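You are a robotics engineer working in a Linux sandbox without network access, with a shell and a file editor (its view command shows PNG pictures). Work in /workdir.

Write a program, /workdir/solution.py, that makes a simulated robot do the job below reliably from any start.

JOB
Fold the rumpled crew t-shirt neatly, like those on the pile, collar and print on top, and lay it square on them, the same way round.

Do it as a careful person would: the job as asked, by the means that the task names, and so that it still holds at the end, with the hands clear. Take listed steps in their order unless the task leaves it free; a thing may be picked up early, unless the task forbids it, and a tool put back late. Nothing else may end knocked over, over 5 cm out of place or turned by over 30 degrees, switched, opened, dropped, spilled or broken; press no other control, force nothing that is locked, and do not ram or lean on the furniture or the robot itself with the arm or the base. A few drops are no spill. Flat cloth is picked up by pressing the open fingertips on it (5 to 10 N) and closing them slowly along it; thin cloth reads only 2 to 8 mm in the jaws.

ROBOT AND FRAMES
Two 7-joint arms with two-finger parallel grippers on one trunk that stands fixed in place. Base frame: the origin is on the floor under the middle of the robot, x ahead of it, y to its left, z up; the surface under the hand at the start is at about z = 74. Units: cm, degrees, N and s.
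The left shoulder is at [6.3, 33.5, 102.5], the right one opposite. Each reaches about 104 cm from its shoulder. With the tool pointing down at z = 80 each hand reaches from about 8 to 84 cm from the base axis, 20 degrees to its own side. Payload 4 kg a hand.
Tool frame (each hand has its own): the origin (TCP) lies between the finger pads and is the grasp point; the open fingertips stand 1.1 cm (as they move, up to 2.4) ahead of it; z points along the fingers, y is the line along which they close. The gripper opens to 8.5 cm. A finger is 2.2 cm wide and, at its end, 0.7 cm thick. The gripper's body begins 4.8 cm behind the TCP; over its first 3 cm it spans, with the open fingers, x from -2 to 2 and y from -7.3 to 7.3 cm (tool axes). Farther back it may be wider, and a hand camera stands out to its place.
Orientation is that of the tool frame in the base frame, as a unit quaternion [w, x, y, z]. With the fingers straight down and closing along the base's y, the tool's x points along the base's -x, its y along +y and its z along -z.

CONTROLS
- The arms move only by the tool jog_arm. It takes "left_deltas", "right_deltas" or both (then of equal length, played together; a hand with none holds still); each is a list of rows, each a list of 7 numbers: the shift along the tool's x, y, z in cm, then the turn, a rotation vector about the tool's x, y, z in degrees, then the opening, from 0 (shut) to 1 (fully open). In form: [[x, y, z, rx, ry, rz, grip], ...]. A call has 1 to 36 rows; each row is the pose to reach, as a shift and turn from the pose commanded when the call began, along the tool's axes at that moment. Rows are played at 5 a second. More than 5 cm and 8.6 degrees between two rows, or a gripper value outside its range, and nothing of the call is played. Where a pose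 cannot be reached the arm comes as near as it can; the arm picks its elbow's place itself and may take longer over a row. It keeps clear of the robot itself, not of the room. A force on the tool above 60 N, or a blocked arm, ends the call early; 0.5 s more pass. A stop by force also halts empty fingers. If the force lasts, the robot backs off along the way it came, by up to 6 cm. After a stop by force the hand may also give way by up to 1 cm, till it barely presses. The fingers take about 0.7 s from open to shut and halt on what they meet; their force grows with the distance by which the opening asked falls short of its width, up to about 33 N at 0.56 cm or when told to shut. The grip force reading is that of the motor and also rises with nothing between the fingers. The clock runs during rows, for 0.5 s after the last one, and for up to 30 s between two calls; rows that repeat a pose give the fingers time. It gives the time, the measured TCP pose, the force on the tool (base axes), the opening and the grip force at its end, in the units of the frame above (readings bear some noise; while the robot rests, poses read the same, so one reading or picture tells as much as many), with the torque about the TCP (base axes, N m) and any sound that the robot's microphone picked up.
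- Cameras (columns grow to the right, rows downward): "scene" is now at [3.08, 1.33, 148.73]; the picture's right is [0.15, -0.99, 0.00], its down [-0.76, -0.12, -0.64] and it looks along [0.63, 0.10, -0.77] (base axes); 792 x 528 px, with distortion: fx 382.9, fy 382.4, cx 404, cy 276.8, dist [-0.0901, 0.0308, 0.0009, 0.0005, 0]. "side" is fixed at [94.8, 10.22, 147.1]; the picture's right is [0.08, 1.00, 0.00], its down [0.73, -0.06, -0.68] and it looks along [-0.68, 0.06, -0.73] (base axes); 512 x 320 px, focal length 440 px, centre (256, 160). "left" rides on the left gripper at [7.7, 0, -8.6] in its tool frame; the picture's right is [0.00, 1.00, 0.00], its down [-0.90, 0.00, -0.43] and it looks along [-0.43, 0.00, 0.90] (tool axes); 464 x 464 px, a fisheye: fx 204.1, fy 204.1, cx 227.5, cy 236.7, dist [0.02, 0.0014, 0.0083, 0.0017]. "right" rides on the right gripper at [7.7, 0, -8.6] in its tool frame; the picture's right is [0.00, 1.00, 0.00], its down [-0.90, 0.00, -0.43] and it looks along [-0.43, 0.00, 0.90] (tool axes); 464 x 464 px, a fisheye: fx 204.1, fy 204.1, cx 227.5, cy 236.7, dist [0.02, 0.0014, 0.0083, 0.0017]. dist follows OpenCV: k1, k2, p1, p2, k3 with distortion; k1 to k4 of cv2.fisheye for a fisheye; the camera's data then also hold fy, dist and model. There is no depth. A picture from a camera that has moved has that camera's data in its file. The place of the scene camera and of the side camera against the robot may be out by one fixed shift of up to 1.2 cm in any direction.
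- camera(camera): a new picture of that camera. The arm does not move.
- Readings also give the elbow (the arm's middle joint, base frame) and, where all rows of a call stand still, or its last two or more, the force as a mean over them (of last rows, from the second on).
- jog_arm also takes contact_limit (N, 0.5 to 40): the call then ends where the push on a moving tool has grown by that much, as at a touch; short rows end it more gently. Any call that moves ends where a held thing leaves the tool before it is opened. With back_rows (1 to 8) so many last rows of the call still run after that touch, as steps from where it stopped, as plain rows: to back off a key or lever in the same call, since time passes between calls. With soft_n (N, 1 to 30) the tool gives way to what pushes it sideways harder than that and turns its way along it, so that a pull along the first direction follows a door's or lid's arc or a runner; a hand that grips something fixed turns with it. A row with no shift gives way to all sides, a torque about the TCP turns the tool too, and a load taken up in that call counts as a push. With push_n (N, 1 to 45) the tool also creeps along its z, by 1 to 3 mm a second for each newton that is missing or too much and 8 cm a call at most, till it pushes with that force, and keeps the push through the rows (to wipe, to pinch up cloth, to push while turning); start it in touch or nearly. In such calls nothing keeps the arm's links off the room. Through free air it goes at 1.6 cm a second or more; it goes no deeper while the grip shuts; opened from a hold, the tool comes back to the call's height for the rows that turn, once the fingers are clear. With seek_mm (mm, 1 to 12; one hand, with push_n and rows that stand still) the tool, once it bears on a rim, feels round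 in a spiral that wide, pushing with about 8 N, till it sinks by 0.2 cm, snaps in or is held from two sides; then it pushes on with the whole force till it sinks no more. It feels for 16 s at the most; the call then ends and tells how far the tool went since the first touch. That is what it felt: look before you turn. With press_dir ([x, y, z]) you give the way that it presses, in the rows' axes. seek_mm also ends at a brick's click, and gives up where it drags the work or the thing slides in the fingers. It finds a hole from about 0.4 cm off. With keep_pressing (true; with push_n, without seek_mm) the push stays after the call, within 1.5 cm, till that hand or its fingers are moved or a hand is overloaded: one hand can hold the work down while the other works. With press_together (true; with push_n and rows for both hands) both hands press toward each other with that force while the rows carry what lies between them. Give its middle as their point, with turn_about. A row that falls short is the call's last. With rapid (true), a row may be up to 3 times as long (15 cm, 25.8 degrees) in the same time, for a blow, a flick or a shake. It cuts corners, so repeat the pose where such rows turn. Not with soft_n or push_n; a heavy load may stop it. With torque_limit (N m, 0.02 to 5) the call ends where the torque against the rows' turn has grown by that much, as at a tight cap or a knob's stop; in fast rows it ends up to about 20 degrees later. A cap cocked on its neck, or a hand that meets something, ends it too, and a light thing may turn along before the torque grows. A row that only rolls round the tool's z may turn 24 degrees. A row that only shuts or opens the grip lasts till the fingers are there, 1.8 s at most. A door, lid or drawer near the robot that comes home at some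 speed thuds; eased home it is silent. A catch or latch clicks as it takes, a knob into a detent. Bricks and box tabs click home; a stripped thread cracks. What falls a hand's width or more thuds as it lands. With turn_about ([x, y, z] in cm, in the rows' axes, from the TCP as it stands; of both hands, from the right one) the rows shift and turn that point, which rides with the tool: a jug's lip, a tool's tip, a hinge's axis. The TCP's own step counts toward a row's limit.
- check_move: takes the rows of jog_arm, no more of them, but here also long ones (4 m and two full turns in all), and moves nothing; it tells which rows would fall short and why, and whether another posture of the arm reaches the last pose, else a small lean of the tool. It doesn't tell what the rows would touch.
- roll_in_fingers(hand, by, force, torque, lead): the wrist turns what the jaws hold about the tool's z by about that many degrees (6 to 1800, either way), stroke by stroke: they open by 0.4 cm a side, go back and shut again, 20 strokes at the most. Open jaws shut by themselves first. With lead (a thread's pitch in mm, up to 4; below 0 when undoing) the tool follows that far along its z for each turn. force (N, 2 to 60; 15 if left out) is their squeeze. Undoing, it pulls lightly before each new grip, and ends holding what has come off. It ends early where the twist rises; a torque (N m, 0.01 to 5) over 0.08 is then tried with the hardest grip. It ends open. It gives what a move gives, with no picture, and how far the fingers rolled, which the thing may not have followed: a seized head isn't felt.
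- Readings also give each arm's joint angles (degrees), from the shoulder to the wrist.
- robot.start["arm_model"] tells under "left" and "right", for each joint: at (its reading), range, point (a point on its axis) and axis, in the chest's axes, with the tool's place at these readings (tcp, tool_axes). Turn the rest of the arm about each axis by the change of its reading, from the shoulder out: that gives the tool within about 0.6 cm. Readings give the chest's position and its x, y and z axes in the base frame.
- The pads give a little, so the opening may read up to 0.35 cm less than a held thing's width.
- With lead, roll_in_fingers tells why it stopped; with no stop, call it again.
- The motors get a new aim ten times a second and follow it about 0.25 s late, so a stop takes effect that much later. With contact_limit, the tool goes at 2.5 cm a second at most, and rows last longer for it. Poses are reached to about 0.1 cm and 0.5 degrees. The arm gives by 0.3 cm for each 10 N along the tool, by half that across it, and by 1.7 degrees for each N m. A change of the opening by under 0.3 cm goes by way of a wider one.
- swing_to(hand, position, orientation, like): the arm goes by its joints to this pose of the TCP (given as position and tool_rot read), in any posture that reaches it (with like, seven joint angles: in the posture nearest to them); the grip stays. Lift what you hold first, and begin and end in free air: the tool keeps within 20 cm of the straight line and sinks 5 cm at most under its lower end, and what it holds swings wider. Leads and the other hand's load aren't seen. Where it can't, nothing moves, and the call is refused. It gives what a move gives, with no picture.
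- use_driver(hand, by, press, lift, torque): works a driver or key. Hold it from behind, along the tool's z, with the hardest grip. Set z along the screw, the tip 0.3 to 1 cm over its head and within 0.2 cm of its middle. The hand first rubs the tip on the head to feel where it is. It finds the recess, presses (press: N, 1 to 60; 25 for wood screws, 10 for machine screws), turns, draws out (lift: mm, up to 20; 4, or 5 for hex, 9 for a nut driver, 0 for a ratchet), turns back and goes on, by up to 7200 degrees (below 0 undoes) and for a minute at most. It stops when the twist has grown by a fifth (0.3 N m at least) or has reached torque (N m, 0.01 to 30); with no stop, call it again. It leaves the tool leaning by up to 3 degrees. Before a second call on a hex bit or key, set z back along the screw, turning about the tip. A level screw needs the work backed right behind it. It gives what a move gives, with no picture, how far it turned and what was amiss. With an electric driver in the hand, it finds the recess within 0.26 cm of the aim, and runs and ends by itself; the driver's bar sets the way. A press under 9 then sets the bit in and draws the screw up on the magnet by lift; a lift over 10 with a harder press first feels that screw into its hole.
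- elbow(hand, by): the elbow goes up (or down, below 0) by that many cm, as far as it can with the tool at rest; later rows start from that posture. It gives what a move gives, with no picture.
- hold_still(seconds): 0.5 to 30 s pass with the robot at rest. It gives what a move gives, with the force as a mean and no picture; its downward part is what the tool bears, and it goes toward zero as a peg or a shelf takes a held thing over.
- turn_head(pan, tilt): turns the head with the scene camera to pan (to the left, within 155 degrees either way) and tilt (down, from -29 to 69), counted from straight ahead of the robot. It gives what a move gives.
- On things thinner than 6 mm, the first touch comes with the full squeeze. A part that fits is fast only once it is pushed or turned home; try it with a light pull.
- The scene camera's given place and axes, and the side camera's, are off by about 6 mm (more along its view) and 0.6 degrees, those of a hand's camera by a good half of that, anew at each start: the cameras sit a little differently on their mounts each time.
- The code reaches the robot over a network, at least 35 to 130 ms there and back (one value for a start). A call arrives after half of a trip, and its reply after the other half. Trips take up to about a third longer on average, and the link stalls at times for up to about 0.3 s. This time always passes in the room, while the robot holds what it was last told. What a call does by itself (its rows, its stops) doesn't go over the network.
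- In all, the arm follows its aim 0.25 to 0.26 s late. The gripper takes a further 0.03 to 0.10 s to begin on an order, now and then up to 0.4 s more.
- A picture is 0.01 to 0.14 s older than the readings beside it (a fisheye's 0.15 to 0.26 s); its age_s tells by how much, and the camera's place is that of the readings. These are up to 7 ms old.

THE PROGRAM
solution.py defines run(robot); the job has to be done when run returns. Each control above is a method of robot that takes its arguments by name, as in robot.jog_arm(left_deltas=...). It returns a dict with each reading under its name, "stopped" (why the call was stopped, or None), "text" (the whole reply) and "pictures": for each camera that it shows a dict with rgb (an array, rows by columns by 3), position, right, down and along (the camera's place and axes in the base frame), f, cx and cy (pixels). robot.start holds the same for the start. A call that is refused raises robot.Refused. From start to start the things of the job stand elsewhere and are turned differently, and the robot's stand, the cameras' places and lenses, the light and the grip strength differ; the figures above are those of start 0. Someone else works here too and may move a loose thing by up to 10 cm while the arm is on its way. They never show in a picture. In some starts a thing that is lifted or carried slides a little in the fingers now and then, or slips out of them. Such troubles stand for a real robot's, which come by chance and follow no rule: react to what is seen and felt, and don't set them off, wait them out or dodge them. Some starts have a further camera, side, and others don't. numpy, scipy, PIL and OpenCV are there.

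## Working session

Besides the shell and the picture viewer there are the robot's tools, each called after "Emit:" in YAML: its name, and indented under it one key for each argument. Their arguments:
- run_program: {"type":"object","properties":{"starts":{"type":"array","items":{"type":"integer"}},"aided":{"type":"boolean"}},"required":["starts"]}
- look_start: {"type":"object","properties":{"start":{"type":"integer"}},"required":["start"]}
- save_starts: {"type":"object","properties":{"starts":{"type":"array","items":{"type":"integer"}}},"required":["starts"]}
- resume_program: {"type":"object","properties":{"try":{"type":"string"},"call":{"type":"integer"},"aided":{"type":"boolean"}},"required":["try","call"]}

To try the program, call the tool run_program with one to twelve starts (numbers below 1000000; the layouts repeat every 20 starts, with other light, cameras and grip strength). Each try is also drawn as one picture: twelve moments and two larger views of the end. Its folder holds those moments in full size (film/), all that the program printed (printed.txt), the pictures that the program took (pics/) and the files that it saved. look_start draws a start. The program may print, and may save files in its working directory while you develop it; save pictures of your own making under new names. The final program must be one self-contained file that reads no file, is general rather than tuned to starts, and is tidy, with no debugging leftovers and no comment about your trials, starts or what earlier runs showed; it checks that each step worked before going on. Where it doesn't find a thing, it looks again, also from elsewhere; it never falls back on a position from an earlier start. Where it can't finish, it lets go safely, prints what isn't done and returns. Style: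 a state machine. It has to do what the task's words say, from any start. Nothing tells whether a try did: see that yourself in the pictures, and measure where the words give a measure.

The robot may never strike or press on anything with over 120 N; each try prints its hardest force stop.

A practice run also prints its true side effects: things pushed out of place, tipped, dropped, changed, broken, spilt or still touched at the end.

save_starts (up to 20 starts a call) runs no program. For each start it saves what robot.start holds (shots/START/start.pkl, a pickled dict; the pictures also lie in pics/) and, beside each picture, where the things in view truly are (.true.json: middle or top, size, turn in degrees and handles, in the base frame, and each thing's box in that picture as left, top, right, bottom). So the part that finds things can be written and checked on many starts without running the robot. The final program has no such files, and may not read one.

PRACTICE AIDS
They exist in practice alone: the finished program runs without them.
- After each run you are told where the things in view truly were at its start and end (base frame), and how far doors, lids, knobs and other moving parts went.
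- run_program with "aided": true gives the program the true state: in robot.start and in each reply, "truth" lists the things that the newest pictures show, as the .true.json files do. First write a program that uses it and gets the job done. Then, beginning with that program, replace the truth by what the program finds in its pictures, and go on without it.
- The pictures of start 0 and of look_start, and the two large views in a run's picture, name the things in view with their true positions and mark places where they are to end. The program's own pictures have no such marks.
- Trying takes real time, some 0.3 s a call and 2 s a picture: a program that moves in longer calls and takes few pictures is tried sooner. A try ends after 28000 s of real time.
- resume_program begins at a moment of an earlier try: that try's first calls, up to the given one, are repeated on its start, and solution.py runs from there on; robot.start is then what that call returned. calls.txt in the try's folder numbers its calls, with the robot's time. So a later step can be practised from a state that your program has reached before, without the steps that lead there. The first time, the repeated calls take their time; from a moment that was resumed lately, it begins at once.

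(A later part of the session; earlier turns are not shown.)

```bash
cd /workdir/dev; wc -l p1_eyes.py p2_arms.py p3_job.py; cat p2_arms.py
```

```text
  262 p1_eyes.py
  236 p2_arms.py
  305 p3_job.py
  803 total

# ---------------------------------------------------------------- moving the arms

SHOULDER = {hand: np.array([6.0, 33.2 * SIDE[hand], 102.5]) for hand in HANDS}
WRIST_TO_TCP, WRIST_REACH = 31.0, 68.5
FINGERS_DOWN = Rotation.from_quat([0, 1, 0, 0])
FULL_GAP, TIP_AHEAD, TIP_HALF_WIDTH = 8.5, 2.4, 1.1
ELBOW_LIMIT_Y = 45.0


class Trouble(Exception):
    """A step did not work out."""


def at(xy, z):
    return np.array([xy[0], xy[1], z], float)


def leaned(lean):
    """The turn that tips downward fingers toward the level vector lean, by its length in degrees."""
    return Rotation.from_rotvec([lean[1], -lean[0], 0], degrees=True)


def reach_lean(hand, position):
    """The least outward lean with which the arm comfortably reaches a place."""
    offset = np.asarray(position) - SHOULDER[hand]
    distance = np.linalg.norm(offset)
    corner = (distance ** 2 + WRIST_TO_TCP ** 2 - WRIST_REACH ** 2) / (2 * WRIST_TO_TCP * distance)
    lean = np.degrees(np.arctan2(np.hypot(*offset[:2]), -offset[2]) - np.arccos(np.clip(corner, -1, 0.96)))
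    return max(0.0, lean, 1.35 * (position[2] - 112)) * unit(offset[:2])


class Pose:
    """A hand's place, its yaw (at 180 the camera is on the far side), finger gap and lean.

    What is left out stays as it is; a lean left out follows from the reach.
    """

    def __init__(self, position=None, yaw=None, gap=None, lean=None):
        self.position, self.yaw, self.gap, self.lean = position, yaw, gap, lean

    def after(self, old, hand):
        position = old.position if self.position is None else np.asarray(self.position, float)
        lean = old.lean if self.position is None else reach_lean(hand, position)
        return Pose(position, old.yaw if self.yaw is None else self.yaw, old.gap if self.gap is None else self.gap,
                    lean if self.lean is None else np.asarray(self.lean, float))

    def rotation(self):
        return leaned(self.lean) * Rotation.from_euler("z", self.yaw, degrees=True) * FINGERS_DOWN

    def raised(self, by):
        """The same pose, drawn back along the fingers."""
        return Pose(self.position - by * self.rotation().apply([0, 0, 1]), self.yaw, self.gap, self.lean)

    def blend(self, goal, share, hand):
        position = self.position + share * (goal.position - self.position)
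        extra = [pose.lean - reach_lean(hand, pose.position) for pose in (self, goal)]
        return Pose(position, self.yaw + share * (goal.yaw - self.yaw), goal.gap,
                    reach_lean(hand, position) + (1 - share) * extra[0] + share * extra[1])


def touch_pose(hand, point, yaw, gap, least_lean=0, level=TABLE_Z):
    """A pose with both fingertips on a surface, as near to this yaw as the reach allows."""
    for change in sorted(range(-90, 91, 10), key=abs):
        square = toward(yaw + change)
        square *= np.sign(square @ (point - SHOULDER[hand][:2]))
        for angle in range(least_lean, 39, 2):
            sin, cos = np.sin(np.radians(angle)), np.cos(np.radians(angle))
            pose = Pose(at(point - 1.2 * sin * square, level + TIP_AHEAD * cos + TIP_HALF_WIDTH * sin),
                        yaw + change, gap, angle * square)
            if np.linalg.norm(pose.raised(WRIST_TO_TCP).position - SHOULDER[hand]) <= WRIST_REACH + angle / 15:
                return pose
    raise Trouble("the cloth is out of reach")


def nearest_yaw(closing, usual):
    """Of the two yaws that close the fingers along this heading, the one nearer to the usual one."""
    return (closing - usual) % 180 + usual - 90


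class Arms:
    """Straight moves of one or both hands, and pinching cloth."""

    def __init__(self, robot):
        self.robot, self.reading = robot, robot.start
        self.gap, self.yaw = dict.fromkeys(HANDS, FULL_GAP), dict.fromkeys(HANDS, 180.0)

    def take(self, reading):
        self.reading = reading
        return reading

    def position(self, hand):
        return np.array(self.reading[hand + "_position"], float)

    def rotation(self, hand):
        return Rotation.from_quat(np.roll(self.reading[hand + "_tool_rot"], -1))

    def force(self, hand):
        return np.array(self.reading[hand + "_ft_force"], float)

    def pose(self, hand):
        fingers = self.rotation(hand).apply([0, 0, 1])
        lean = np.degrees(np.arccos(np.clip(-fingers[2], -1, 1))) * unit(fingers[:2])
        yaw = heading((leaned(lean).inv() * self.rotation(hand)).apply([-1, 0, 0]))
        return Pose(self.position(hand), (yaw - self.yaw[hand] + 180) % 360 + self.yaw[hand] - 180, self.gap[hand], lean)

    def holds(self, hand):
        return self.gap[hand] == 0 and self.reading[hand + "_finger_gap"] > 0.08

    def swing(self, hand, pose, posture):
        pose = pose.after(self.pose(hand), hand)
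        self.take(self.robot.swing_to(hand=hand, position=pose.position.tolist(), like=posture,
                                      orientation=np.roll(pose.rotation().as_quat(), 1).tolist()))
        self.yaw[hand] = pose.yaw

    def move(self, *legs, step=4.5):
        """Play legs like {"left": Pose(...)} one after another."""
        hands = [hand for hand in HANDS if any(hand in leg for leg in legs)]
        now, path = {hand: self.pose(hand) for hand in hands}, []
        for leg in legs:
            goal = {hand: leg.get(hand, Pose()).after(now[hand], hand) for hand in hands}
            path += self.steps(now, goal, step)
            now = goal
        for first in range(0, len(path), 36):
            batch = path[first:first + 36]
            rows = {hand + "_deltas": [self.row(hand, poses[hand]) for poses in batch] for hand in hands}
            self.jog(**rows)
            for hand, pose in batch[-1].items():
                self.gap[hand], self.yaw[hand] = pose.gap, pose.yaw
                if np.linalg.norm(pose.position - self.position(hand)) > 4:
                    raise Trouble(f"the {hand} hand fell short of its goal")

    def jog(self, **arguments):
        if self.take(self.robot.jog_arm(**arguments))["stopped"]:
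            raise Trouble(self.reading["stopped"])

    @staticmethod
    def steps(start, goal, step):
        """Poses from start to goal, spaced so that no row shifts or turns too far."""
        marks, effort = np.linspace(0, 1, 31), np.full(30, 1e-6)
        for hand in start:
            poses = [start[hand].blend(goal[hand], share, hand) for share in marks]
            shifts = np.linalg.norm(np.diff([pose.position for pose in poses], axis=0), axis=1)
            turns = Rotation.concatenate([pose.rotation() for pose in poses])
            effort = np.maximum.reduce([effort, shifts / step, np.degrees((turns[:-1].inv() * turns[1:]).magnitude()) / 7.5])
        total = np.r_[0, np.cumsum(effort)]
        shares = np.interp(np.linspace(0, total[-1], int(np.ceil(total[-1])) + 1)[1:], total, marks)
        return [{hand: start[hand].blend(goal[hand], share, hand) for hand in start} for share in shares]

    def row(self, hand, pose):
        back = self.rotation(hand).inv()
        return [*back.apply(pose.position - self.position(hand)).tolist(),
                *(back * pose.rotation()).as_rotvec(degrees=True).tolist(), float(pose.gap) / FULL_GAP]

    def tuck_elbow(self):
        """Keep the left elbow up and away from the wall."""
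        if self.reading["left_elbow"][1] > ELBOW_LIMIT_Y:
            self.take(self.robot.elbow(hand="left", by=15))

    def hover(self, poses):
        self.move({hand: pose.raised(15) for hand, pose in poses.items()})
        self.tuck_elbow()

    def pinch(self, poses, force=7):
        """Press the open fingertips on the cloth and close them along it."""
        def press(shares):
            self.jog(push_n=force, **{
                hand + "_deltas": [[0, 0, 0, 0, 0, 0, share * pose.gap / FULL_GAP] for share in shares]
                for hand, pose in poses.items()})

        self.move({hand: pose.raised(1) for hand, pose in poses.items()})
        for _ in range(4):
            press([1, 1, 1])
            if all(self.force(hand)[2] > 0.6 * force for hand in poses):
                break
        self.gap.update(dict.fromkeys(poses, 0.0))
        press([1, 0])
        self.check_hold(*poses)

    def check_hold(self, *hands):
        for hand in hands:
            if not self.holds(hand):
                raise Trouble(f"the {hand} hand is empty")

    def release(self, *hands, gap=4.0):
        """Open the fingers and draw them back."""
        opened = {hand: Pose(gap=gap) for hand in hands}
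        poses = {hand: self.pose(hand) for hand in hands}
        self.move(opened, opened, {hand: Pose(pose.raised(9 if pose.position[2] < 100 else 0).position, lean=pose.lean)
                                   for hand, pose in poses.items()})


class Line:
    """The line of cloth between both hands. It faces a heading, with the left hand on its left.

    yaws are the hands' yaws at heading 0, and splay adds to their leans. With left_outward set,
    the left fingers point away from the line's middle by that angle, and lean across it to reach.
    """

    def __init__(self, arms, yaws, stretch):
        left, right = (arms.pose(hand).raised(-TIP_AHEAD).position for hand in HANDS)
        self.arms, self.yaws = arms, yaws
        self.span, self.centre = np.linalg.norm(left - right) + stretch, (left + right) / 2
        self.angle = (heading(left - right) + 90) % 360 - 180
        self.splay, self.left_outward = dict.fromkeys(HANDS, np.zeros(2)), None

    def lean(self, hand, tips, angle, tilt):
        if hand == "right" or self.left_outward is None:
            return reach_lean(hand, tips) + tilt * toward(angle) + self.splay[hand]
        for more in range(0, 70, 2):
            lean = self.left_outward * toward(angle + 90) + (tilt - more) * toward(angle)
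            wrist = Pose(tips, 0, None, lean).raised(TIP_AHEAD + WRIST_TO_TCP).position
            if np.linalg.norm(wrist - SHOULDER[hand]) <= WRIST_REACH + more / 25:
                break
        return lean

    def leg(self, centre, angle, tilt=0):
        """Both poses for a place of the line, with the fingers tilted toward its heading."""
        ends = {hand: centre + SIDE[hand] * at(self.span / 2 * toward(angle + 90), 0) for hand in HANDS}
        return {hand: Pose(tips, self.yaws[hand] + angle, None, self.lean(hand, tips, angle, tilt)).raised(TIP_AHEAD)
                for hand, tips in ends.items()}

    def carry(self, centre, angle):
        count = int(abs(angle - self.angle) / 20) + 1
        self.arms.move(*[self.leg(self.centre + share * (centre - self.centre), self.angle + share * (angle - self.angle))
                         for share in np.arange(1, count + 1) / count])
        self.centre, self.angle = np.array(centre, float), angle
        self.arms.check_hold(*HANDS)

    def lift(self, z):
        self.carry(at(self.centre, z), self.angle)

    def lay(self, origin, path, step=3.0):
        """Follow a path of (ahead, up, tilt) from an origin, in the upright plane along the heading."""
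        self.arms.move(*[self.leg(origin + at(ahead * toward(self.angle), up), self.angle, tilt)
                         for ahead, up, tilt in path], step=step)
```

```bash
cd /workdir/dev; cat p3_job.py
```

```text
# ---------------------------------------------------------------- the job

PARK = {"left": Pose((48, 40, 124), 180), "right": Pose((50, -37, 120), 180)}
POSTURE = {"left": [-12, 8, -3, 68, 0, 100, 0], "right": [-50, 22, -45, 70, 15, 95, -10]}
INWARD_YAW = {"left": 270, "right": 90}
LEFT_REACH = (GRID[..., 0] > 32) & (GRID[..., 1] < 49) & (np.linalg.norm(GRID - SHOULDER["left"][:2], axis=-1) < 88)
MOST_SPREADS, MOST_TROUBLES = 9, 14

SHOULDER_U = 22.0
FOLD_CENTRE, FOLD_ANGLE = np.array([58.0, 17.0, TABLE_Z]), 40.0
FOLD_PATH = [(-19, 63, 0), (-14, 55, 0), (10, 45, 0), (17, 30, 0), (15, 26, 0), (-9.5, 5, 0), (-11.5, 1.5, 0)]
SIDE_U, SIDE_GAP, SIDE_INSET, ALL_LAYERS = 14.5, 7.5, 2.0, 0.39
PILE_PATH = [(7, 52, 0), (5, 47, 0), (-15.8, 29, 0), (-13.8, 26, 0), (8.2, 7, -30), (11.7, 2.5, -30)]


class Job:
    """A state machine: every state does one step and returns the next state, or None at the end."""

    def __init__(self, robot):
        self.robot, self.arms = robot, Arms(robot)
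        self.cast = {name: View.cast_of(picture) for name, picture in robot.start["pictures"].items()}
        self.pile = self.scene = self.shape = self.plan = None
        self.corner_side = None
        self.ready = self.draped = self.on_pile = False
        self.spreads = self.troubles = 0

    def run(self):
        state = self.get_ready
        while state:
            print(state.__name__.replace("_", " "))
            try:
                state = state()
            except (Trouble, self.robot.Refused) as trouble:
                print("  trouble:", trouble)
                self.troubles += 1
                if state == self.give_up:
                    return
                state = self.recover if self.troubles <= MOST_TROUBLES else self.give_up

    # ---- shared steps

    def look(self, camera):
        return View(self.robot.camera(camera=camera)["pictures"][camera], self.cast[camera])

    def see_shirt(self, camera, z=TABLE_Z + 0.3):
        return Shape(self.look(camera), self.pile, z)

    def park(self):
        """Take both hands up and aside. The left arm comes back from the right by its joints, clear of the wall."""
        arms = self.arms
        left = arms.pose("left")
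        if left.position[1] < 0:
            arms.move({"left": Pose(at(left.position, max(100, left.position[2])), lean=left.lean), "right": PARK["right"]})
            arms.swing("left", PARK["left"], POSTURE["left"])
        arms.move(PARK)
        arms.tuck_elbow()

    def locate_pile(self):
        """Look for the pile with the right hand's camera; if it has not been seen yet, also from elsewhere."""
        self.pile = find_stack(self.look("right")) or self.pile
        for shift in ((6, 12, 6), (-6, -6, 6), (10, -6, 0)):
            if self.pile is None:
                self.arms.move({"right": Pose(np.add(PARK["right"].position, shift))})
                self.pile = find_stack(self.look("right"))
        if self.pile is None:
            raise Trouble("the pile is not in sight")

    def pinch_tip(self, hand, point, direction, yaw):
        """Pinch a corner of the cloth, after a close look at it."""
        self.arms.hover({hand: touch_pose(hand, point, yaw, 4.0)})
        tip = self.see_shirt(hand, TABLE_Z + 1).tip_near(point, direction)
        if tip is None:
            raise Trouble("the corner is not where it was seen")
        self.arms.pinch({hand: touch_pose(hand, tip - 1.4 * direction, yaw, 4.0)})

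    def aim(self, grips, gap):
        """Bring both hands over their (point, yaw, least lean) and correct the points by a close look."""
        self.arms.hover({hand: touch_pose(hand, point, yaw, gap, lean) for hand, (point, yaw, lean) in grips.items()})
        drifts = {hand: self.see_shirt(hand).drift_from(self.shape, grips[hand][0]) for hand in HANDS}
        if all(drift is None for drift in drifts.values()):
            raise Trouble("the shirt is not where it was seen")
        return {hand: touch_pose(hand, point + drifts[OTHER[hand] if drifts[hand] is None else hand], yaw, gap, lean)
                for hand, (point, yaw, lean) in grips.items()}

    def trail_onto_table(self, hand):
        """Lift the shirt clear by one hand and lay it out long, so that a corner points to the right."""
        arms, left = self.arms, hand == "left"
        arms.move({hand: Pose(at(arms.position(hand), max(105, arms.position(hand)[2])))})
        arms.move({hand: Pose((54, -10, 140), 180)})
        arms.tuck_elbow()
        self.corner_side, self.draped, self.on_pile = toward(-90), False, False
        arms.move({hand: Pose((54, 10 if left else 0, 149))}, {hand: Pose((60, 42 if left else 25, 84))})
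        arms.release(hand)

    # ---- states

    def get_ready(self):
        for hand in HANDS:
            self.arms.swing(hand, PARK[hand], POSTURE[hand])
        self.arms.take(self.robot.turn_head(pan=3, tilt=46))
        self.ready = True
        return self.survey

    def survey(self):
        """See how far the shirt has got, and choose the next step."""
        self.park()
        if not self.on_pile:
            self.locate_pile()
        self.scene = self.look("scene")
        self.shape = Shape(self.scene, self.pile)
        if area(self.shape.mask & LEFT_REACH) < 150:
            if self.on_pile:
                return self.inspect
            self.shape = max((self.see_shirt(hand) for hand in HANDS), key=lambda shape: area(shape.mask))
            if area(self.shape.mask & LEFT_REACH) < 150:
                raise Trouble("the shirt is not in sight")
        self.on_pile = False
        self.plan = self.side_fold_plan()
        if self.plan:
            return self.fold_sides_onto_pile
        self.plan = self.shoulder_plan()
        if self.plan:
            return self.fold_in_half
        return self.spread if self.spreads < MOST_SPREADS else self.give_up

    def spread(self):
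        """Hold the shirt taut by two opposite corners and drape it over the table."""
        arms = self.arms
        point, direction = self.choose_corner()
        # The hand turns the corner till it points to the left, so that it is not twisted.
        turn = (210 - heading(direction)) % 360 - 120
        yaw = np.clip(180 - turn, 15, 300)
        self.pinch_tip("left", point, direction, yaw)
        self.spreads += 1
        self.corner_side, self.draped = None, False
        yaws = {"left": np.clip(yaw + turn, 150, 210), "right": 180}
        arms.move({"left": Pose(at(arms.position("left"), 95))},
                  {"left": Pose((52, 12, 150), yaws["left"]), "right": Pose(gap=4)}, {"left": Pose((60, 43, 119))})
        arms.check_hold("left")

        shape = self.see_shirt("scene")
        trail = shape.cloth_near([52, 0], 28)
        if len(trail) < 30:
            raise Trouble("the shirt does not hang by a corner")
        point = trail[np.argmin(trail[:, 1])]
        direction = unit(unit(point - shape.cloth_near(point, 6).mean(0)) + toward(-90))
        self.pinch_tip("right", point, direction, nearest_yaw(heading(direction), 200))

        def across(span, x=46, z=126):
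            return {hand: Pose((x, min(12, 45 - span / 2) + SIDE[hand] * span / 2, z), yaws[hand]) for hand in HANDS}

        def pull():
            return (arms.force("right")[1] - arms.force("left")[1]) / 2

        span = np.linalg.norm(arms.position("left") - arms.position("right"))
        arms.move({"right": Pose(at(arms.position("right"), 90))}, across(span))
        while pull() < 2.2 and span < 76:
            arms.check_hold(*HANDS)
            span += np.clip(66 - span, 3.5, 6)
            arms.move(across(span))
        span -= 0.8 * max(0.0, pull() - 1.2)
        arms.tuck_elbow()
        self.draped = True
        arms.move(across(span, 40, 124), across(span, 82, 85), across(span, 88, 77.5))
        arms.release(*HANDS, gap=5)
        return self.survey

    def fold_in_half(self):
        """Lift the shirt by its shoulders, lay the lower half down and fold the upper half back over it."""
        self.arms.pinch(self.aim(self.plan, 3.5))
        self.corner_side, self.draped = None, False
        line = Line(self.arms, {"left": 260, "right": 100}, stretch=-0.5)
        line.lift(98)
        line.carry(at((56, 14), 137), 0)
        ahead, up, _ = FOLD_PATH[0]
        line.carry(FOLD_CENTRE + at(ahead * toward(FOLD_ANGLE), up), FOLD_ANGLE)
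        self.corner_side = toward(FOLD_ANGLE + 90)
        line.lay(FOLD_CENTRE, FOLD_PATH[1:], step=3.2)
        self.arms.release(*HANDS, gap=3.5)
        return self.survey

    def fold_sides_onto_pile(self):
        """Lift the shirt along one side fold, so that this side hangs behind; lay the other side down first."""
        arms = self.arms
        grips, off_middle = self.plan
        arms.pinch(self.aim(grips, SIDE_GAP), force=9)
        if min(arms.reading[hand + "_finger_gap"] for hand in HANDS) < ALL_LAYERS:
            raise Trouble("the pinch missed the lower layers")
        line = Line(arms, {"left": 90, "right": 95}, stretch=1.0)
        line.splay["right"] = 15 * toward(50)
        line.lift(96)
        # The left hand turns its end backward, so that the folded edge cannot curl over the print.
        line.yaws["left"], line.splay = 72, {"left": 12 * toward(-90), "right": 8 * toward(90)}
        line.carry(at((58, 12), 128), 10)
        before, now = find_stack(self.scene), find_stack(self.look("scene"))
        if before and now and np.linalg.norm(now.origin - before.origin) > 1.5:
            self.pile = Frame(self.pile.origin + now.origin - before.origin, self.pile.angle + now.angle - before.angle)
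        origin, angle = at(self.pile.world([0, off_middle - 0.6]), PILE_Z), self.pile.angle - 90
        self.corner_side, self.on_pile = None, True
        line.carry(at((54, -4), 131), 70)
        line.left_outward = 3
        ahead, up, _ = PILE_PATH[0]
        line.carry(origin + at(ahead * toward(angle), up), angle)
        arms.take(self.robot.hold_still(seconds=1.0))
        line.lay(origin, PILE_PATH[1:])
        arms.release(*HANDS, gap=3.5)
        return self.inspect

    def inspect(self):
        """Check the shirt on the pile from straight above."""
        self.park()
        self.arms.move({"right": Pose(at(self.pile.origin - [9, 0], 120))})
        flaw = packet_flaw(self.look("right"), self.pile)
        self.park()
        if flaw is None:
            print("done: the shirt is folded and lies square on the pile")
            return None
        print("  flaw:", flaw)
        return self.take_off_pile if self.spreads <= MOST_SPREADS - 3 else self.give_up

    def take_off_pile(self):
        """Pinch the shirt's top layers and bring it back to the table."""
        spot = [(0, -9), (0, 4), (-8, 0), (8, 0)][self.troubles % 4]
        pose = {"right": touch_pose("right", self.pile.world(spot), 180, 3.0, level=PILE_Z + 2.5)}
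        self.arms.hover(pose)
        self.arms.pinch(pose, force=6)
        self.trail_onto_table("right")
        return self.survey

    def recover(self):
        """Put down whatever is still held, and start again from a fresh look."""
        arms = self.arms
        aloft = [hand for hand in HANDS if arms.holds(hand) and arms.position(hand)[2] > TABLE_Z + 14][:1]
        free = [hand for hand in HANDS if hand not in aloft]
        arms.release(*free)
        if aloft:
            arms.move({hand: PARK[hand] for hand in free})
            self.trail_onto_table(aloft[0])
        return self.survey if self.ready else self.get_ready

    def give_up(self):
        print("NOT DONE: the shirt is not folded and lying square on the pile")
        self.arms.release(*HANDS)
        self.park()

    # ---- reading the shirt's state

    def choose_corner(self):
        """A corner for the left hand to take, and the direction in which it points."""
        mask, side = self.shape.mask, self.corner_side
        if self.draped:
            # Hung from the sleeve that lies at the far left it falls print up; else take the free sleeve.
            print_left = area(self.shape.print) > 5 and GRID[self.shape.print][:, 1].mean() > GRID[mask][:, 1].mean()
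            side = toward(55 if print_left else 180)
        if side is None:
            views = [self.look(camera) for camera in ("scene", *HANDS)]
            foot, crown = (np.all([Shape(view, self.pile, TABLE_Z + z).mask for view in views], axis=0) for z in (0.3, 7))
            mask = foot if area(foot) > 0.4 * area(mask) else mask
            middle = GRID[crown if area(crown) > 30 else mask].mean(0)
        cloth = GRID[mask & LEFT_REACH]
        if not len(cloth):
            raise Trouble("the shirt is out of reach")
        if side is None:
            point = cloth[np.argmax(np.linalg.norm(cloth - middle, axis=1))]
            return point, unit(point - middle)
        point = cloth[np.argmax(cloth @ side)]
        return point, unit(unit(point - self.shape.cloth_near(point, 6).mean(0)) + side)

    def shoulder_plan(self):
        """Where to pinch the shoulders, if the shirt lies open with its print up; else None."""
        shape = self.shape
        if area(shape.mask) < 1400 or area(shape.print) < 0.15 * PRINT_AREA:
            return None
        frame, misfit = find_collar(shape)
        if misfit > 0.55 or not -100 < frame.angle < 45:
            return None
        if np.linalg.norm(frame.local(GRID[shape.print].mean(0)) - [0, PRINT_V]) > 6:
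            return None
        grips = {}
        for hand in HANDS:
            inward = frame.angle - SIDE[hand] * 26
            seam = shape.edge_near(frame.world([SIDE[hand] * SHOULDER_U, collar_line(SHOULDER_U)]), toward(inward))
            if seam is None:
                return None
            grips[hand] = (seam + 1.2 * toward(inward), INWARD_YAW[hand] + inward, 0)
        return grips

    def side_fold_plan(self):
        """Where to pinch a side fold and how far that is off the shirt's middle, if it lies folded in half."""
        fold = find_fold(self.shape, FOLD_ANGLE)
        if fold is None:
            return None
        frame, length = fold
        if abs(length - PILE_SIZE[1]) > 5 or abs(frame.angle - FOLD_ANGLE) > 15 or area(self.shape.mask) < 1550:
            return None
        first, last = max(8.0, 2 * length - SHIRT_LENGTH + 4), length - SIDE_INSET
        grips = {"left": (frame.world([-SIDE_U, last]), frame.angle, 0),
                 "right": (frame.world([-SIDE_U, first]), frame.angle + 12, 20)}
        return grips, (first + last - length) / 2


def run(robot):
    Job(robot).run()
```

```bash
cd /workdir/dev; cat p1_eyes.py
```

```text
from collections import namedtuple

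import cv2
import numpy as np
from scipy import ndimage, optimize
from scipy.spatial.transform import Rotation

HANDS = ("left", "right")
SIDE = {"left": 1, "right": -1}
OTHER = {"left": "right", "right": "left"}
TABLE_Z, PILE_Z = 74.0, 78.7
PILE_SIZE = (27.0, 34.5)

# ---------------------------------------------------------------- charts: the table seen from above

CELL = 0.25
ORIGIN = np.array([10.0, -70.0])
GRID = ORIGIN + CELL * np.stack(np.mgrid[:420, :540], -1)
WORK_AREA = np.all((GRID > [22, -57]) & (GRID < [108, 57]), axis=-1)
Chart = namedtuple("Chart", "cloth orange letters bare")


def unit(v):
    return np.asarray(v, float) / (np.linalg.norm(v) + 1e-9)


def heading(v):
    return float(np.degrees(np.arctan2(v[1], v[0])))


def toward(angle):
    return np.array([np.cos(np.radians(angle)), np.sin(np.radians(angle))])


def sample(chart, points):
    cells = np.moveaxis((np.asarray(points) - ORIGIN) / CELL, -1, 0)
    return ndimage.map_coordinates(chart, cells, order=1, mode="nearest")


def depth_inside(mask):
    """Distance to the outline in cm: above 0 inside the mask, below 0 outside."""
    inside, outside = ndimage.distance_transform_edt(mask), ndimage.distance_transform_edt(~mask)
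    return ndimage.gaussian_filter(np.where(mask, inside - 0.5, 0.5 - outside), 1.0) * CELL


def area(mask):
    return float(mask.sum()) * CELL ** 2


def blobs(mask, least):
    """The connected parts of a chart that cover at least so many square cm, largest first."""
    labels, count = ndimage.label(mask)
    sizes = np.bincount(labels.ravel(), minlength=count + 1)
    return [labels == i for i in np.argsort(-sizes) if i and sizes[i] * CELL ** 2 >= least]


def outline(mask):
    rings = cv2.findContours(mask.astype(np.uint8), cv2.RETR_EXTERNAL, cv2.CHAIN_APPROX_NONE)[0]
    return ORIGIN + CELL * max(rings, key=len)[:, 0, ::-1]


class Frame:
    """Axes on a shirt: v runs from the collar to the hem, u to the left of v."""

    def __init__(self, origin, angle):
        self.origin, self.angle = np.array(origin, float), float(angle)
        self.v, self.u = toward(angle), toward(angle + 90)

    def world(self, uv):
        return self.origin + np.asarray(uv, float) @ np.array([self.u, self.v])

    def local(self, points):
        return (np.asarray(points, float) - self.origin) @ np.array([self.u, self.v]).T


class View:
    """One picture, sorted by colour into blue cloth, orange print, white lettering and bare surface."""

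    def __init__(self, picture, cast):
        self.cam = picture
        rgb = cv2.GaussianBlur(picture["rgb"].astype(np.float32), (0, 0), 0.7) + 6
        self.blue = np.log(rgb[..., 2] / rgb[..., 0]) - cast
        self.light = rgb.mean(-1)

    @staticmethod
    def cast_of(picture):
        """The camera's colour cast, from the brightest part of a picture of the table."""
        rgb = picture["rgb"].reshape(-1, 3).astype(float) + 6
        rgb = rgb[rgb.sum(1) >= np.percentile(rgb.sum(1), 80)]
        return float(np.median(np.log(rgb[:, 2] / rgb[:, 0])))

    def project(self, points):
        cam = self.cam
        offset = np.asarray(points, float) - cam["position"]
        x, y, z = (offset @ np.asarray(cam[axis]) for axis in ("right", "down", "along"))
        k = cam.get("dist", np.zeros(5))
        if cam.get("model") == "fisheye":
            radius = np.hypot(x, y) + 1e-9
            angle = np.arctan2(radius, z)
            bent = angle * np.polyval([k[3], k[2], k[1], k[0], 1], angle ** 2)
            a, b = x / radius * bent, y / radius * bent
            seen = bent * cam["f"] < 0.47 * self.light.shape[0]
        else:
            x, y = x / np.maximum(z, 1), y / np.maximum(z, 1)
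            r2 = x * x + y * y
            gain = np.polyval([k[4], k[1], k[0], 1], r2)
            a = x * gain + 2 * k[2] * x * y + k[3] * (r2 + 2 * x * x)
            b = y * gain + 2 * k[3] * x * y + k[2] * (r2 + 2 * y * y)
            seen = (z > 1) & (r2 < 3)
        col, row = a * cam["f"] + cam["cx"], b * cam.get("fy", cam["f"]) + cam["cy"]
        seen &= (col > 0) & (row > 0) & (col < self.light.shape[1] - 1) & (row < self.light.shape[0] - 1)
        return col.astype(np.float32), row.astype(np.float32), seen

    def chart(self, z):
        """The picture as a chart of the level z; the cloth includes its print and lettering."""
        col, row, seen = self.project(np.dstack([GRID, np.full(GRID.shape[:2], z)]))
        blue, light = (cv2.remap(image, col, row, cv2.INTER_LINEAR) for image in (self.blue, self.light))
        cloth = ndimage.binary_opening(seen & (blue > 0.27) & (light > 14))
        brightness = light / (np.median(light[cloth]) if cloth.any() else 255)
        orange = ndimage.binary_opening(seen & (blue < -0.3) & (brightness > 1.3), iterations=2)
        orange &= ndimage.binary_dilation(cloth, iterations=20)
        cloth = ndimage.binary_fill_holes(cloth | ndimage.binary_dilation(orange, iterations=2))
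        letters = ndimage.binary_erosion(cloth, iterations=4) & (np.abs(blue) < 0.3) & (brightness > 1.6)
        bare = seen & (np.abs(blue) < 0.25)
        if bare.any():
            bare &= light > 0.4 * np.percentile(light[bare], 90)
        bare = ndimage.binary_opening(bare & ~cloth, iterations=2)
        return Chart(cloth, orange, letters, np.any([np.zeros_like(bare), *blobs(bare, 60)], axis=0))


class Shape:
    """The shirt as one view shows it on the table; the pile and what it hides count as unseen."""

    def __init__(self, view, pile, z=TABLE_Z + 0.3):
        cloth, orange, _, bare = view.chart(z)
        eye = np.asarray(view.cam["position"])
        for level in (z, PILE_Z):
            uv = np.abs(pile.local(eye[:2] + (GRID - eye[:2]) * (eye[2] - level) / (eye[2] - z)))
            clear = (uv[..., 0] > PILE_SIZE[0] / 2 + 1.8) | (uv[..., 1] > PILE_SIZE[1] / 2 + 2.2)
            cloth, bare = cloth & clear, bare & clear
        self.parts = blobs(cloth & WORK_AREA, 20)
        self.mask = self.parts[0] if self.parts else np.zeros_like(cloth)
        self.print = orange & self.mask
        self.edge = GRID[self.mask & ndimage.binary_dilation(bare, iterations=2)]
        gap, nearest = ndimage.distance_transform_edt(~(self.mask | bare), return_indices=True)
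        self.depth = depth_inside(self.mask[tuple(nearest)])
        self.unseen = ndimage.gaussian_filter((gap * CELL > 0.8).astype(float), 2)

    def cloth_near(self, point, radius):
        return GRID[np.any([self.mask, *self.parts], axis=0) & (np.linalg.norm(GRID - point, axis=-1) < radius)]

    def tip_near(self, point, direction, radius=5.5):
        """The end of the cloth in a direction, or None if it does not end within this circle."""
        cloth = self.cloth_near(point, radius)
        if len(cloth) < 30:
            return None
        ahead = cloth @ direction
        tip = cloth[ahead > ahead.max() - 1.5].mean(0)
        tip += direction * (ahead.max() - tip @ direction)
        return tip if (tip - point) @ direction < radius - 0.5 else None

    def edge_near(self, point, inward, reach=3.0):
        """Where a line through a point enters the cloth, or None."""
        line = point + np.arange(-reach, reach, 0.1)[:, None] * inward
        inside = sample(self.depth, line) > 0
        return line[np.argmax(inside)] if inside.any() and not inside[0] else None

    def drift_from(self, other, point):
        """The shift that lays another view's outline on this one round a point, or None if they differ."""
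        edge = self.edge[(np.linalg.norm(self.edge - point, axis=1) < 20) & (sample(other.unseen, self.edge) < 0.3)]
        if len(edge) < 20:
            return None
        fit = optimize.least_squares(lambda shift: np.r_[sample(other.depth, edge - shift) - 0.15, 0.3 * shift],
                                     [0.01, 0.01], loss="cauchy", f_scale=0.5)
        return fit.x if np.mean(np.abs(fit.fun[:-2]) < 0.6) > 0.6 else None


# ---------------------------------------------------------------- reading the shirt and the pile

NECK_HALF, NECK_DIP, SHOULDER_SLOPE = 7.0, 1.8, 0.48
SHIRT_LENGTH, PRINT_V, PRINT_AREA, LETTERS_AREA = 69.0, 18.7, 50.0, 47.0


def collar_line(u):
    """The shirt's upper outline: the dip of the neck between two sloping shoulders."""
    u = np.abs(u)
    return np.where(u < NECK_HALF, NECK_DIP * (1 - (u / NECK_HALF) ** 2), (u - NECK_HALF) * SHOULDER_SLOPE)


def find_collar(shape, reach=15.0):
    """The frame at the neck that fits the outline best, and its misfit in cm."""
    u = np.linspace(-reach, reach, int(2 * reach) + 1)
    edge = np.c_[u, collar_line(u)]
    weight = np.where(np.abs(u) <= NECK_HALF + 1, 1.0, 0.5)
    chest = np.array([[a, b] for a in (-9, 0, 9) for b in (8, 14)], float)

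    def misfit(pose):
        frame = Frame(pose[:2], pose[2])
        points = frame.world(edge)
        unseen = sample(shape.unseen, points)
        return np.r_[weight * (1 - unseen) * sample(shape.depth, points), 0.5 * weight * unseen,
                     np.minimum(sample(shape.depth, frame.world(chest)) - 2, 0)]

    ring = outline(shape.mask)[::3]
    guesses = []
    for a, b, point in zip(np.roll(ring, 9, 0), np.roll(ring, -9, 0), ring):
        angle = heading(b - a) + 90
        guesses.append(np.r_[point - NECK_DIP * toward(angle), angle])
    guesses.sort(key=lambda pose: np.sum(misfit(pose) ** 2))
    best = min((optimize.least_squares(misfit, pose, x_scale=[1, 1, 5], diff_step=1e-3, max_nfev=20)
                for pose in guesses[:12]), key=lambda fit: fit.cost)
    return Frame(best.x[:2], (best.x[2] + 180) % 360 - 180), float(np.sqrt(2 * best.cost / np.sum(weight ** 2)))


def find_fold(shape, angle):
    """The frame of a shirt folded in half, with v about along this heading, and its length; or None."""
    if area(shape.print) < 0.7 * PRINT_AREA:
        return None
    middle = GRID[shape.print].mean(0)
    for _ in range(2):
        uv = Frame(middle, angle).local(shape.edge)
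        uv = uv[(np.abs(uv[:, 0]) < 17) & (uv[:, 1] > 0)]
        if len(uv) < 60:
            return None
        slope, beyond = np.polyfit(uv[:, 0], uv[:, 1], 1)
        angle -= np.degrees(np.arctan(slope))
    if np.std(uv[:, 1] - slope * uv[:, 0]) > 0.9:
        return None
    return Frame(middle - PRINT_V * toward(angle), angle), PRINT_V + beyond + 0.15


def find_stack(view, z=PILE_Z):
    """The frame at the middle of the pile of folded shirts, or None."""
    cloth, orange, _, _ = view.chart(z)
    for mask in blobs(cloth, 600):
        centre, sides, angle = cv2.minAreaRect(outline(mask).astype(np.float32))
        if area(mask & orange) < 0.5 * PRINT_AREA or area(mask) < 0.85 * sides[0] * sides[1]:
            continue
        frame = Frame(centre, angle if sides[0] > sides[1] else angle + 90)
        if frame.local(GRID[mask & orange].mean(0))[1] < 0:
            frame = Frame(centre, frame.angle + 180)
        if np.allclose(sorted(sides), PILE_SIZE, atol=3.5):
            return Frame(centre, frame.angle % 360)
    return None


def packet_flaw(view, pile):
    """What is wrong with the shirt on top of the pile, or None if it lies neat and square."""
    chart = view.chart(PILE_Z + 2.3)
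    uv = pile.local(GRID)
    beyond = np.max(np.abs(uv) - np.divide(PILE_SIZE, 2), axis=-1)
    cloth = np.any([np.zeros_like(chart.cloth), *[part for part in blobs(chart.cloth, 20) if beyond[part].min() < 0]], axis=0)
    if area(cloth & (beyond > 2.5)) > 12:
        return "cloth sticks out over the pile's edge"
    orange, letters = cloth & chart.orange, cloth & chart.letters
    if area(orange) < 0.75 * PRINT_AREA or area(letters) < 0.72 * LETTERS_AREA:
        return "the print is partly covered"
    if np.linalg.norm(uv[orange].mean(0) - [0, PRINT_V - PILE_SIZE[1] / 2]) > 3.5:
        return "the print is off the pile's middle"
    if abs(np.polyfit(*uv[letters].T, 1)[0]) > np.tan(np.radians(10)):
        return "the print is askew"
    return None
```

```bash
cd /workdir/dev; cat dry.py; echo -----; cat fake.py; echo -----; cat devhooks.py; echo -----; cat hooks2.py; echo ----; cat mk10.py; cat mk.py; ls /workdir; ls /workdir/* | head -60
```

```text
import sys,numpy as np
from fake import *
n=int(sys.argv[1]); pile=[float(x) for x in sys.argv[2:5]]
G={}; exec(open('/workdir/solution.py').read(),G); J=G['Job']; Frame=G['Frame']; tw=G['toward']
class Sh:
    def __init__(s,c,r=30):
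        g=G['GRID']; s.mask=np.linalg.norm(g-c,axis=-1)<r; s.parts=[s.mask]; s.print=np.linalg.norm(g-Frame((62,30),-45).world([0,19]),axis=-1)<4
    def tip_near(s,p,d): return p
    def cloth_near(s,p,r): return np.array([[57,7.]]+[[57,9.]]*40)
    def drift_from(s,*a): return np.zeros(2)
    def edge_near(s,p,*a): return p
G['Shape']=lambda *a:Sh(np.array([57,10])); J.look=lambda *a:None
G['find_stack']=lambda *a:Frame(pile[:2],180+pile[2]); G['_flaw0']=lambda *a:None; G['packet_flaw']=G['packet_flaw'] if 'FORCE_FLAW' in G else lambda *a:None
C=[(np.array([51.5,1]),tw(-113)),(np.array([90,45.]),tw(55)),(np.array([44,-9.]),tw(-160)),(np.array([36,41.]),tw(130)),(np.array([66,24.]),tw(61)),(np.array([58,-8.]),tw(-90))]
k=[0]
def cc(s): k[0]+=1; print('  corner',C[k[0]%6][0]); return C[k[0]%6]
J.choose_corner=cc
import itertools
more=int(sys.argv[5]) if sys.argv[5:] else 1
q=itertools.cycle([(Frame((62,30),-43),1)]*more+[(Frame((62,30),-45),.2)]); G['find_collar']=lambda *a:next(q)
r=itertools.cycle([None]*(more+1)+[(Frame((44,5.5),41),35.5)]); G['find_fold']=lambda *a:next(r)
G['run'](Fake(n,lambda c,s:None))
-----
"""kinematic stand-in that replays recorded pictures, to catch crashes and unreachable rows"""
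import pickle,sys,json
import numpy as np
from scipy.spatial.transform import Rotation as Rot
exec(open('/workdir/dev/kin.py').read())
from cam import load
class Fake:
    class Refused(Exception): pass
    def __init__(s,n,pics):
        s.start=pickle.load(open(f'/workdir/shots/{n}/start.pkl','rb')); s.L=dict(s.start); s.pics=pics; s.P={}
        s.A={h:Arm(s.start['arm_model'][h],np.array(s.start['chest position'])) for h in ('left','right')}
        s.q={h:np.array(s.start[h+'_joint angles']) for h in s.A}
    def upd(s,h):
        p,R,P,_=s.A[h].fk(s.q[h]); s.L[h+'_position']=p.tolist(); x,y,z,w=Rot.from_matrix(R).as_quat(); s.L[h+'_tool_rot']=[w,x,y,z]; s.L[h+'_joint angles']=s.q[h].tolist(); s.L[h+'_elbow']=P[3].tolist(); s.P[h]=(np.vstack([P[1],P[3],P[5],p]),R)
        if P[3:,1].max()>51: print('  !! wall',h,P[3:,1].round())
    def jog_arm(s,rapid=False,**k):
        trace={}
        for h in s.A:
            rows=k.get(h+'_deltas')
            if not rows: continue
            assert len(rows)<=36
            p0=np.array(s.L[h+'_position']); w,x,y,z=s.L[h+'_tool_rot']; R0=Rot.from_quat([x,y,z,w]); prev=np.zeros(7)
            for r in rows:
                r=np.array(r); m=3 if rapid else 1
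                assert np.linalg.norm(r[:3]-prev[:3])<=5*m and np.degrees((Rot.from_rotvec(prev[3:6],degrees=True).inv()*Rot.from_rotvec(r[3:6],degrees=True)).magnitude())<=8.6*m,(prev,r); prev=r
                q,e=s.A[h].ik(p0+R0.apply(r[:3]),R0*Rot.from_rotvec(r[3:6],degrees=True),s.q[h])
                if e>.5 or np.abs(q-s.q[h]).max()>25*m: print('  !! short/jump',h,round(e,1),(p0+R0.apply(r[:3])).round(),q.round(),np.abs(q-s.q[h]).max().round())
                s.q[h]=q; s.upd(h); trace.setdefault(h,[]).append(s.P[h][0])
            s.L[h+'_finger_gap']=round(max(.4,8.5*rows[-1][6]),2); n=len(rows)
        d=np.linalg.norm(np.subtract(s.L['left_position'],s.L['right_position'])); t=max(0,d-74) if s.L['left_finger_gap']<1>s.L['right_finger_gap'] else 0
        s.L['left_ft_force']=[0,-round(t,1),0]; s.L['right_ft_force']=[0,round(t,1),0]
        if k.get('push_n'):
            for h in s.A: s.L[h+'_ft_force']=[0,0,7]
        if len(trace)==2 or trace and len(s.P)==2:
            seg=lambda P:np.vstack([np.linspace(a,b,12) for a,b in zip(P[:-1],P[1:])])[:-3]
            best=(99,)
            for i in range(n):
                Pl,Pr=[trace[h][i] if h in trace else s.P[h][0] for h in s.A]
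                A,B=seg(Pl),seg(Pr); D=np.linalg.norm(A[:,None]-B,axis=-1); a,b=np.unravel_index(D.argmin(),D.shape)
                if D.min()<best[0]: best=(D.min().round(1),'L',round(a/12,1),A[a].round().tolist(),'R',round(b/12,1),B[b].round().tolist(),'tcp',Pl[-1].round().tolist(),'relbow',Pr[1].round().tolist())
            if best[0]<18: print('  !! arms near',*best)
        s.L['clock']+=n*.2+.7; return dict(s.L)
    def swing_to(s,hand,position,orientation,like):
        s.q[hand]=s.A[hand].ik(np.array(position),Rot.from_quat(np.roll(orientation,-1)),like)[0]; s.upd(hand); s.L['clock']+=8; return dict(s.L)
    def camera(s,camera): return {'pictures':{camera:s.pics(camera,s)}}
    def elbow(s,hand,by): print('  elbow call',np.round(s.L[hand+'_elbow'])); return dict(s.L)
    def turn_head(s,**k): s.L['clock']+=1.3; return dict(s.L)
    def hold_still(s,seconds): s.L['clock']+=seconds; return dict(s.L)
if __name__=='__main__':
    d='/workdir/runs/005_start11/pics/'
    seq={'scene':['007','019','037']+['050']*30,'left':['008','021','039']+['051']*30,'right':['006','009','011','040']+['086']*30}
    import glob
    def pics(c,s):
        if c=='side': return load(d+'000_scene')
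        f=d+seq[c].pop(0)+'_'+c
        return load(f if glob.glob(f+'.png') else sorted(glob.glob(d+'*'+c+'.png'))[-1][:-4])
    G={}; exec(open('/workdir/solution.py').read(),G); G['run'](Fake(int(sys.argv[1]),pics))
-----

# ---- development hooks
import time,sys,traceback
from PIL import Image
LOG=open('log.txt','w')
_print=print
def log(*a): _print(*[np.round(x,2).tolist() if isinstance(x,(np.ndarray,float)) else x for x in a],file=LOG,flush=True)
class Logged:
    def __init__(s,robot):
        s._r=robot; s.start=robot.start; s.Refused=robot.Refused; s.t0=time.time(); s.T=None; s.n=0
    def __getattr__(s,name):
        def call(**kw):
            L=getattr(s._r,name)(**kw); s.n+=1
            f=sys._getframe(1); names=[]
            while f and len(names)<6: names.append(f.f_code.co_name); f=f.f_back
            tag='<'.join(n for n in names if n not in('move','run','work','<module>','<genexpr>','<dictcomp>','_run_code','look','_run_module_code','run_path','_run_module_as_main','jog','g','see_shirt','<listcomp>'))[:40]
            if name=='camera': log(f"#{s.n} cam {kw['camera']} {tag}")
            elif name!='check_move':
                log(f"#{s.n} {name[:5]} t={L['clock']:.1f} real={time.time()-s.t0:.0f} {tag}",*[f"| {h[0]} {np.round(L[h+'_position'],1).tolist()} F{L[h+'_ft_force']} gap {L[h+'_finger_gap']} q{[int(v) for v in L[h+'_joint angles']]}" for h in HANDS], f"ey={L['left_elbow'][1]:.0f}",('STOP '+L['stopped']) if L['stopped'] else '', 'SHORT '+L['text'][:200].replace('\n',' ') if any(w in L.get('text','') for w in('short','reach','clear of')) else '')
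            for t in L.get('truth') or []:
                if 'neck' in t:
                    if name!='camera' and t!=s.T: log('      own',t['own_corners'],'neck',t['neck'],'open',t['lies_open'],'top',t['top_z'])
                    s.T=t
            return L
        return call
-----


def print(*a): _print(*a); log('>>',*a)
def _wrap(owner,name,after):
    f=getattr(owner,name) if owner else globals()[name]
    def g(*a,**k):
        r=f(*a,**k)
        try: after(r,*a)
        except Exception: log(traceback.format_exc())
        return r
    g.__name__=name
    if owner: setattr(owner,name,g)
    else: globals()[name]=g
def _snap(robot,*cams):
    for c in cams:
        if c in robot.start['pictures']: robot.camera(camera=c)
_wrap(None,'find_collar',lambda r,sh,*a:log('collar',r[0].origin,r[0].angle,r[1],'area',area(sh.mask),'print',area(sh.print),r[0].local(GRID[sh.print].mean(0))))
_wrap(None,'find_fold',lambda r,sh,*a:r and log('fold',r[0].origin,r[0].angle,r[1],'area',area(sh.mask),'print',area(sh.print)))
_wrap(None,'find_stack',lambda r,*a:r and log('pile',float(r.origin[0]),float(r.origin[1]),0,0,r.angle))
_wrap(Shape,'drift_from',lambda r,*a:log('drift',r))
_wrap(Shape,'tip_near',lambda r,s,p,d,*a:log('tip',p,r,heading(d)))
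FORCE_FLAW=0; DROP=None
_flaw0=packet_flaw
def packet_flaw(v,p):
    global FORCE_FLAW
    r=_flaw0(v,p); log('flaw',r)
    if FORCE_FLAW: FORCE_FLAW-=1; return 'forced'
    return r
_carry0=Line.carry
def _carry(s,c,a):
    global DROP
    _carry0(s,c,a)
    if DROP and DROP[1]==a:
        hs=DROP[0]; DROP=None; s.arms.move(*[{h:Pose(gap=3) for h in hs}]*2); raise Trouble('injected drop')
Line.carry=_carry
_wrap(Job,'inspect',lambda r,s:_snap(s.robot,'scene'))
def run(robot):
    V=VARIANTS.get(robot.start['pictures']['scene']['f'],{}); log(V); globals().update(V)
    try: Job(Logged(robot)).run()
    except Exception: log(traceback.format_exc()); _print('crash')
----
from mk import build
build({20:dict(FORCE_FLAW=1),22:dict(FORCE_FLAW=1),23:dict(DROP=(['right'],0)),41:dict(DROP=(['left'],70))},{})
import pickle,sys
def build(spec,common={}):
    V={}
    for n,v in spec.items():
        f=pickle.load(open(f'/workdir/shots/{n}/start.pkl','rb'))['pictures']['scene']['f']; assert f not in V
        V[f]={'n':n,**common,**v}
    open('/workdir/solution.py','w').write(''.join(open('/workdir/dev/'+x).read() for x in('p1_eyes.py','p2_arms.py','p3_job.py','devhooks.py','hooks2.py'))+f'\nVARIANTS={V}\n')
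dev
pics
runs
shots
solution.py
start0
/workdir/solution.py

/workdir/dev:
cam.py
devhooks.py
dry.py
dry5.py
e1.py
e2.py
e3.py
e4.py
e5.py
fake.py
hooks2.py
kin.py
lib.py
log.txt
meas.py
mk.py
mk10.py
mk3.py
mk4.py
mk5.py
mk8.py
p1_eyes.py
p1_old.py
p1_v5.py
p1_v9.py
p2_arms.py
p2_old.py
p2_v5.py
p2_v9.py
p3_job.py
p3_v9.py
pick.py
pin.py
replay.py
sheet.py
t1.py
t10.py
t11.py
t12.py
t13.py
t2.py
t3.py
t4.py
t5.py
t6.py
t7.py
t8.py
t9.py
tops.py

/workdir/pics:

/workdir/runs:
003_start0
004_start0
004_start3
004_start5
```

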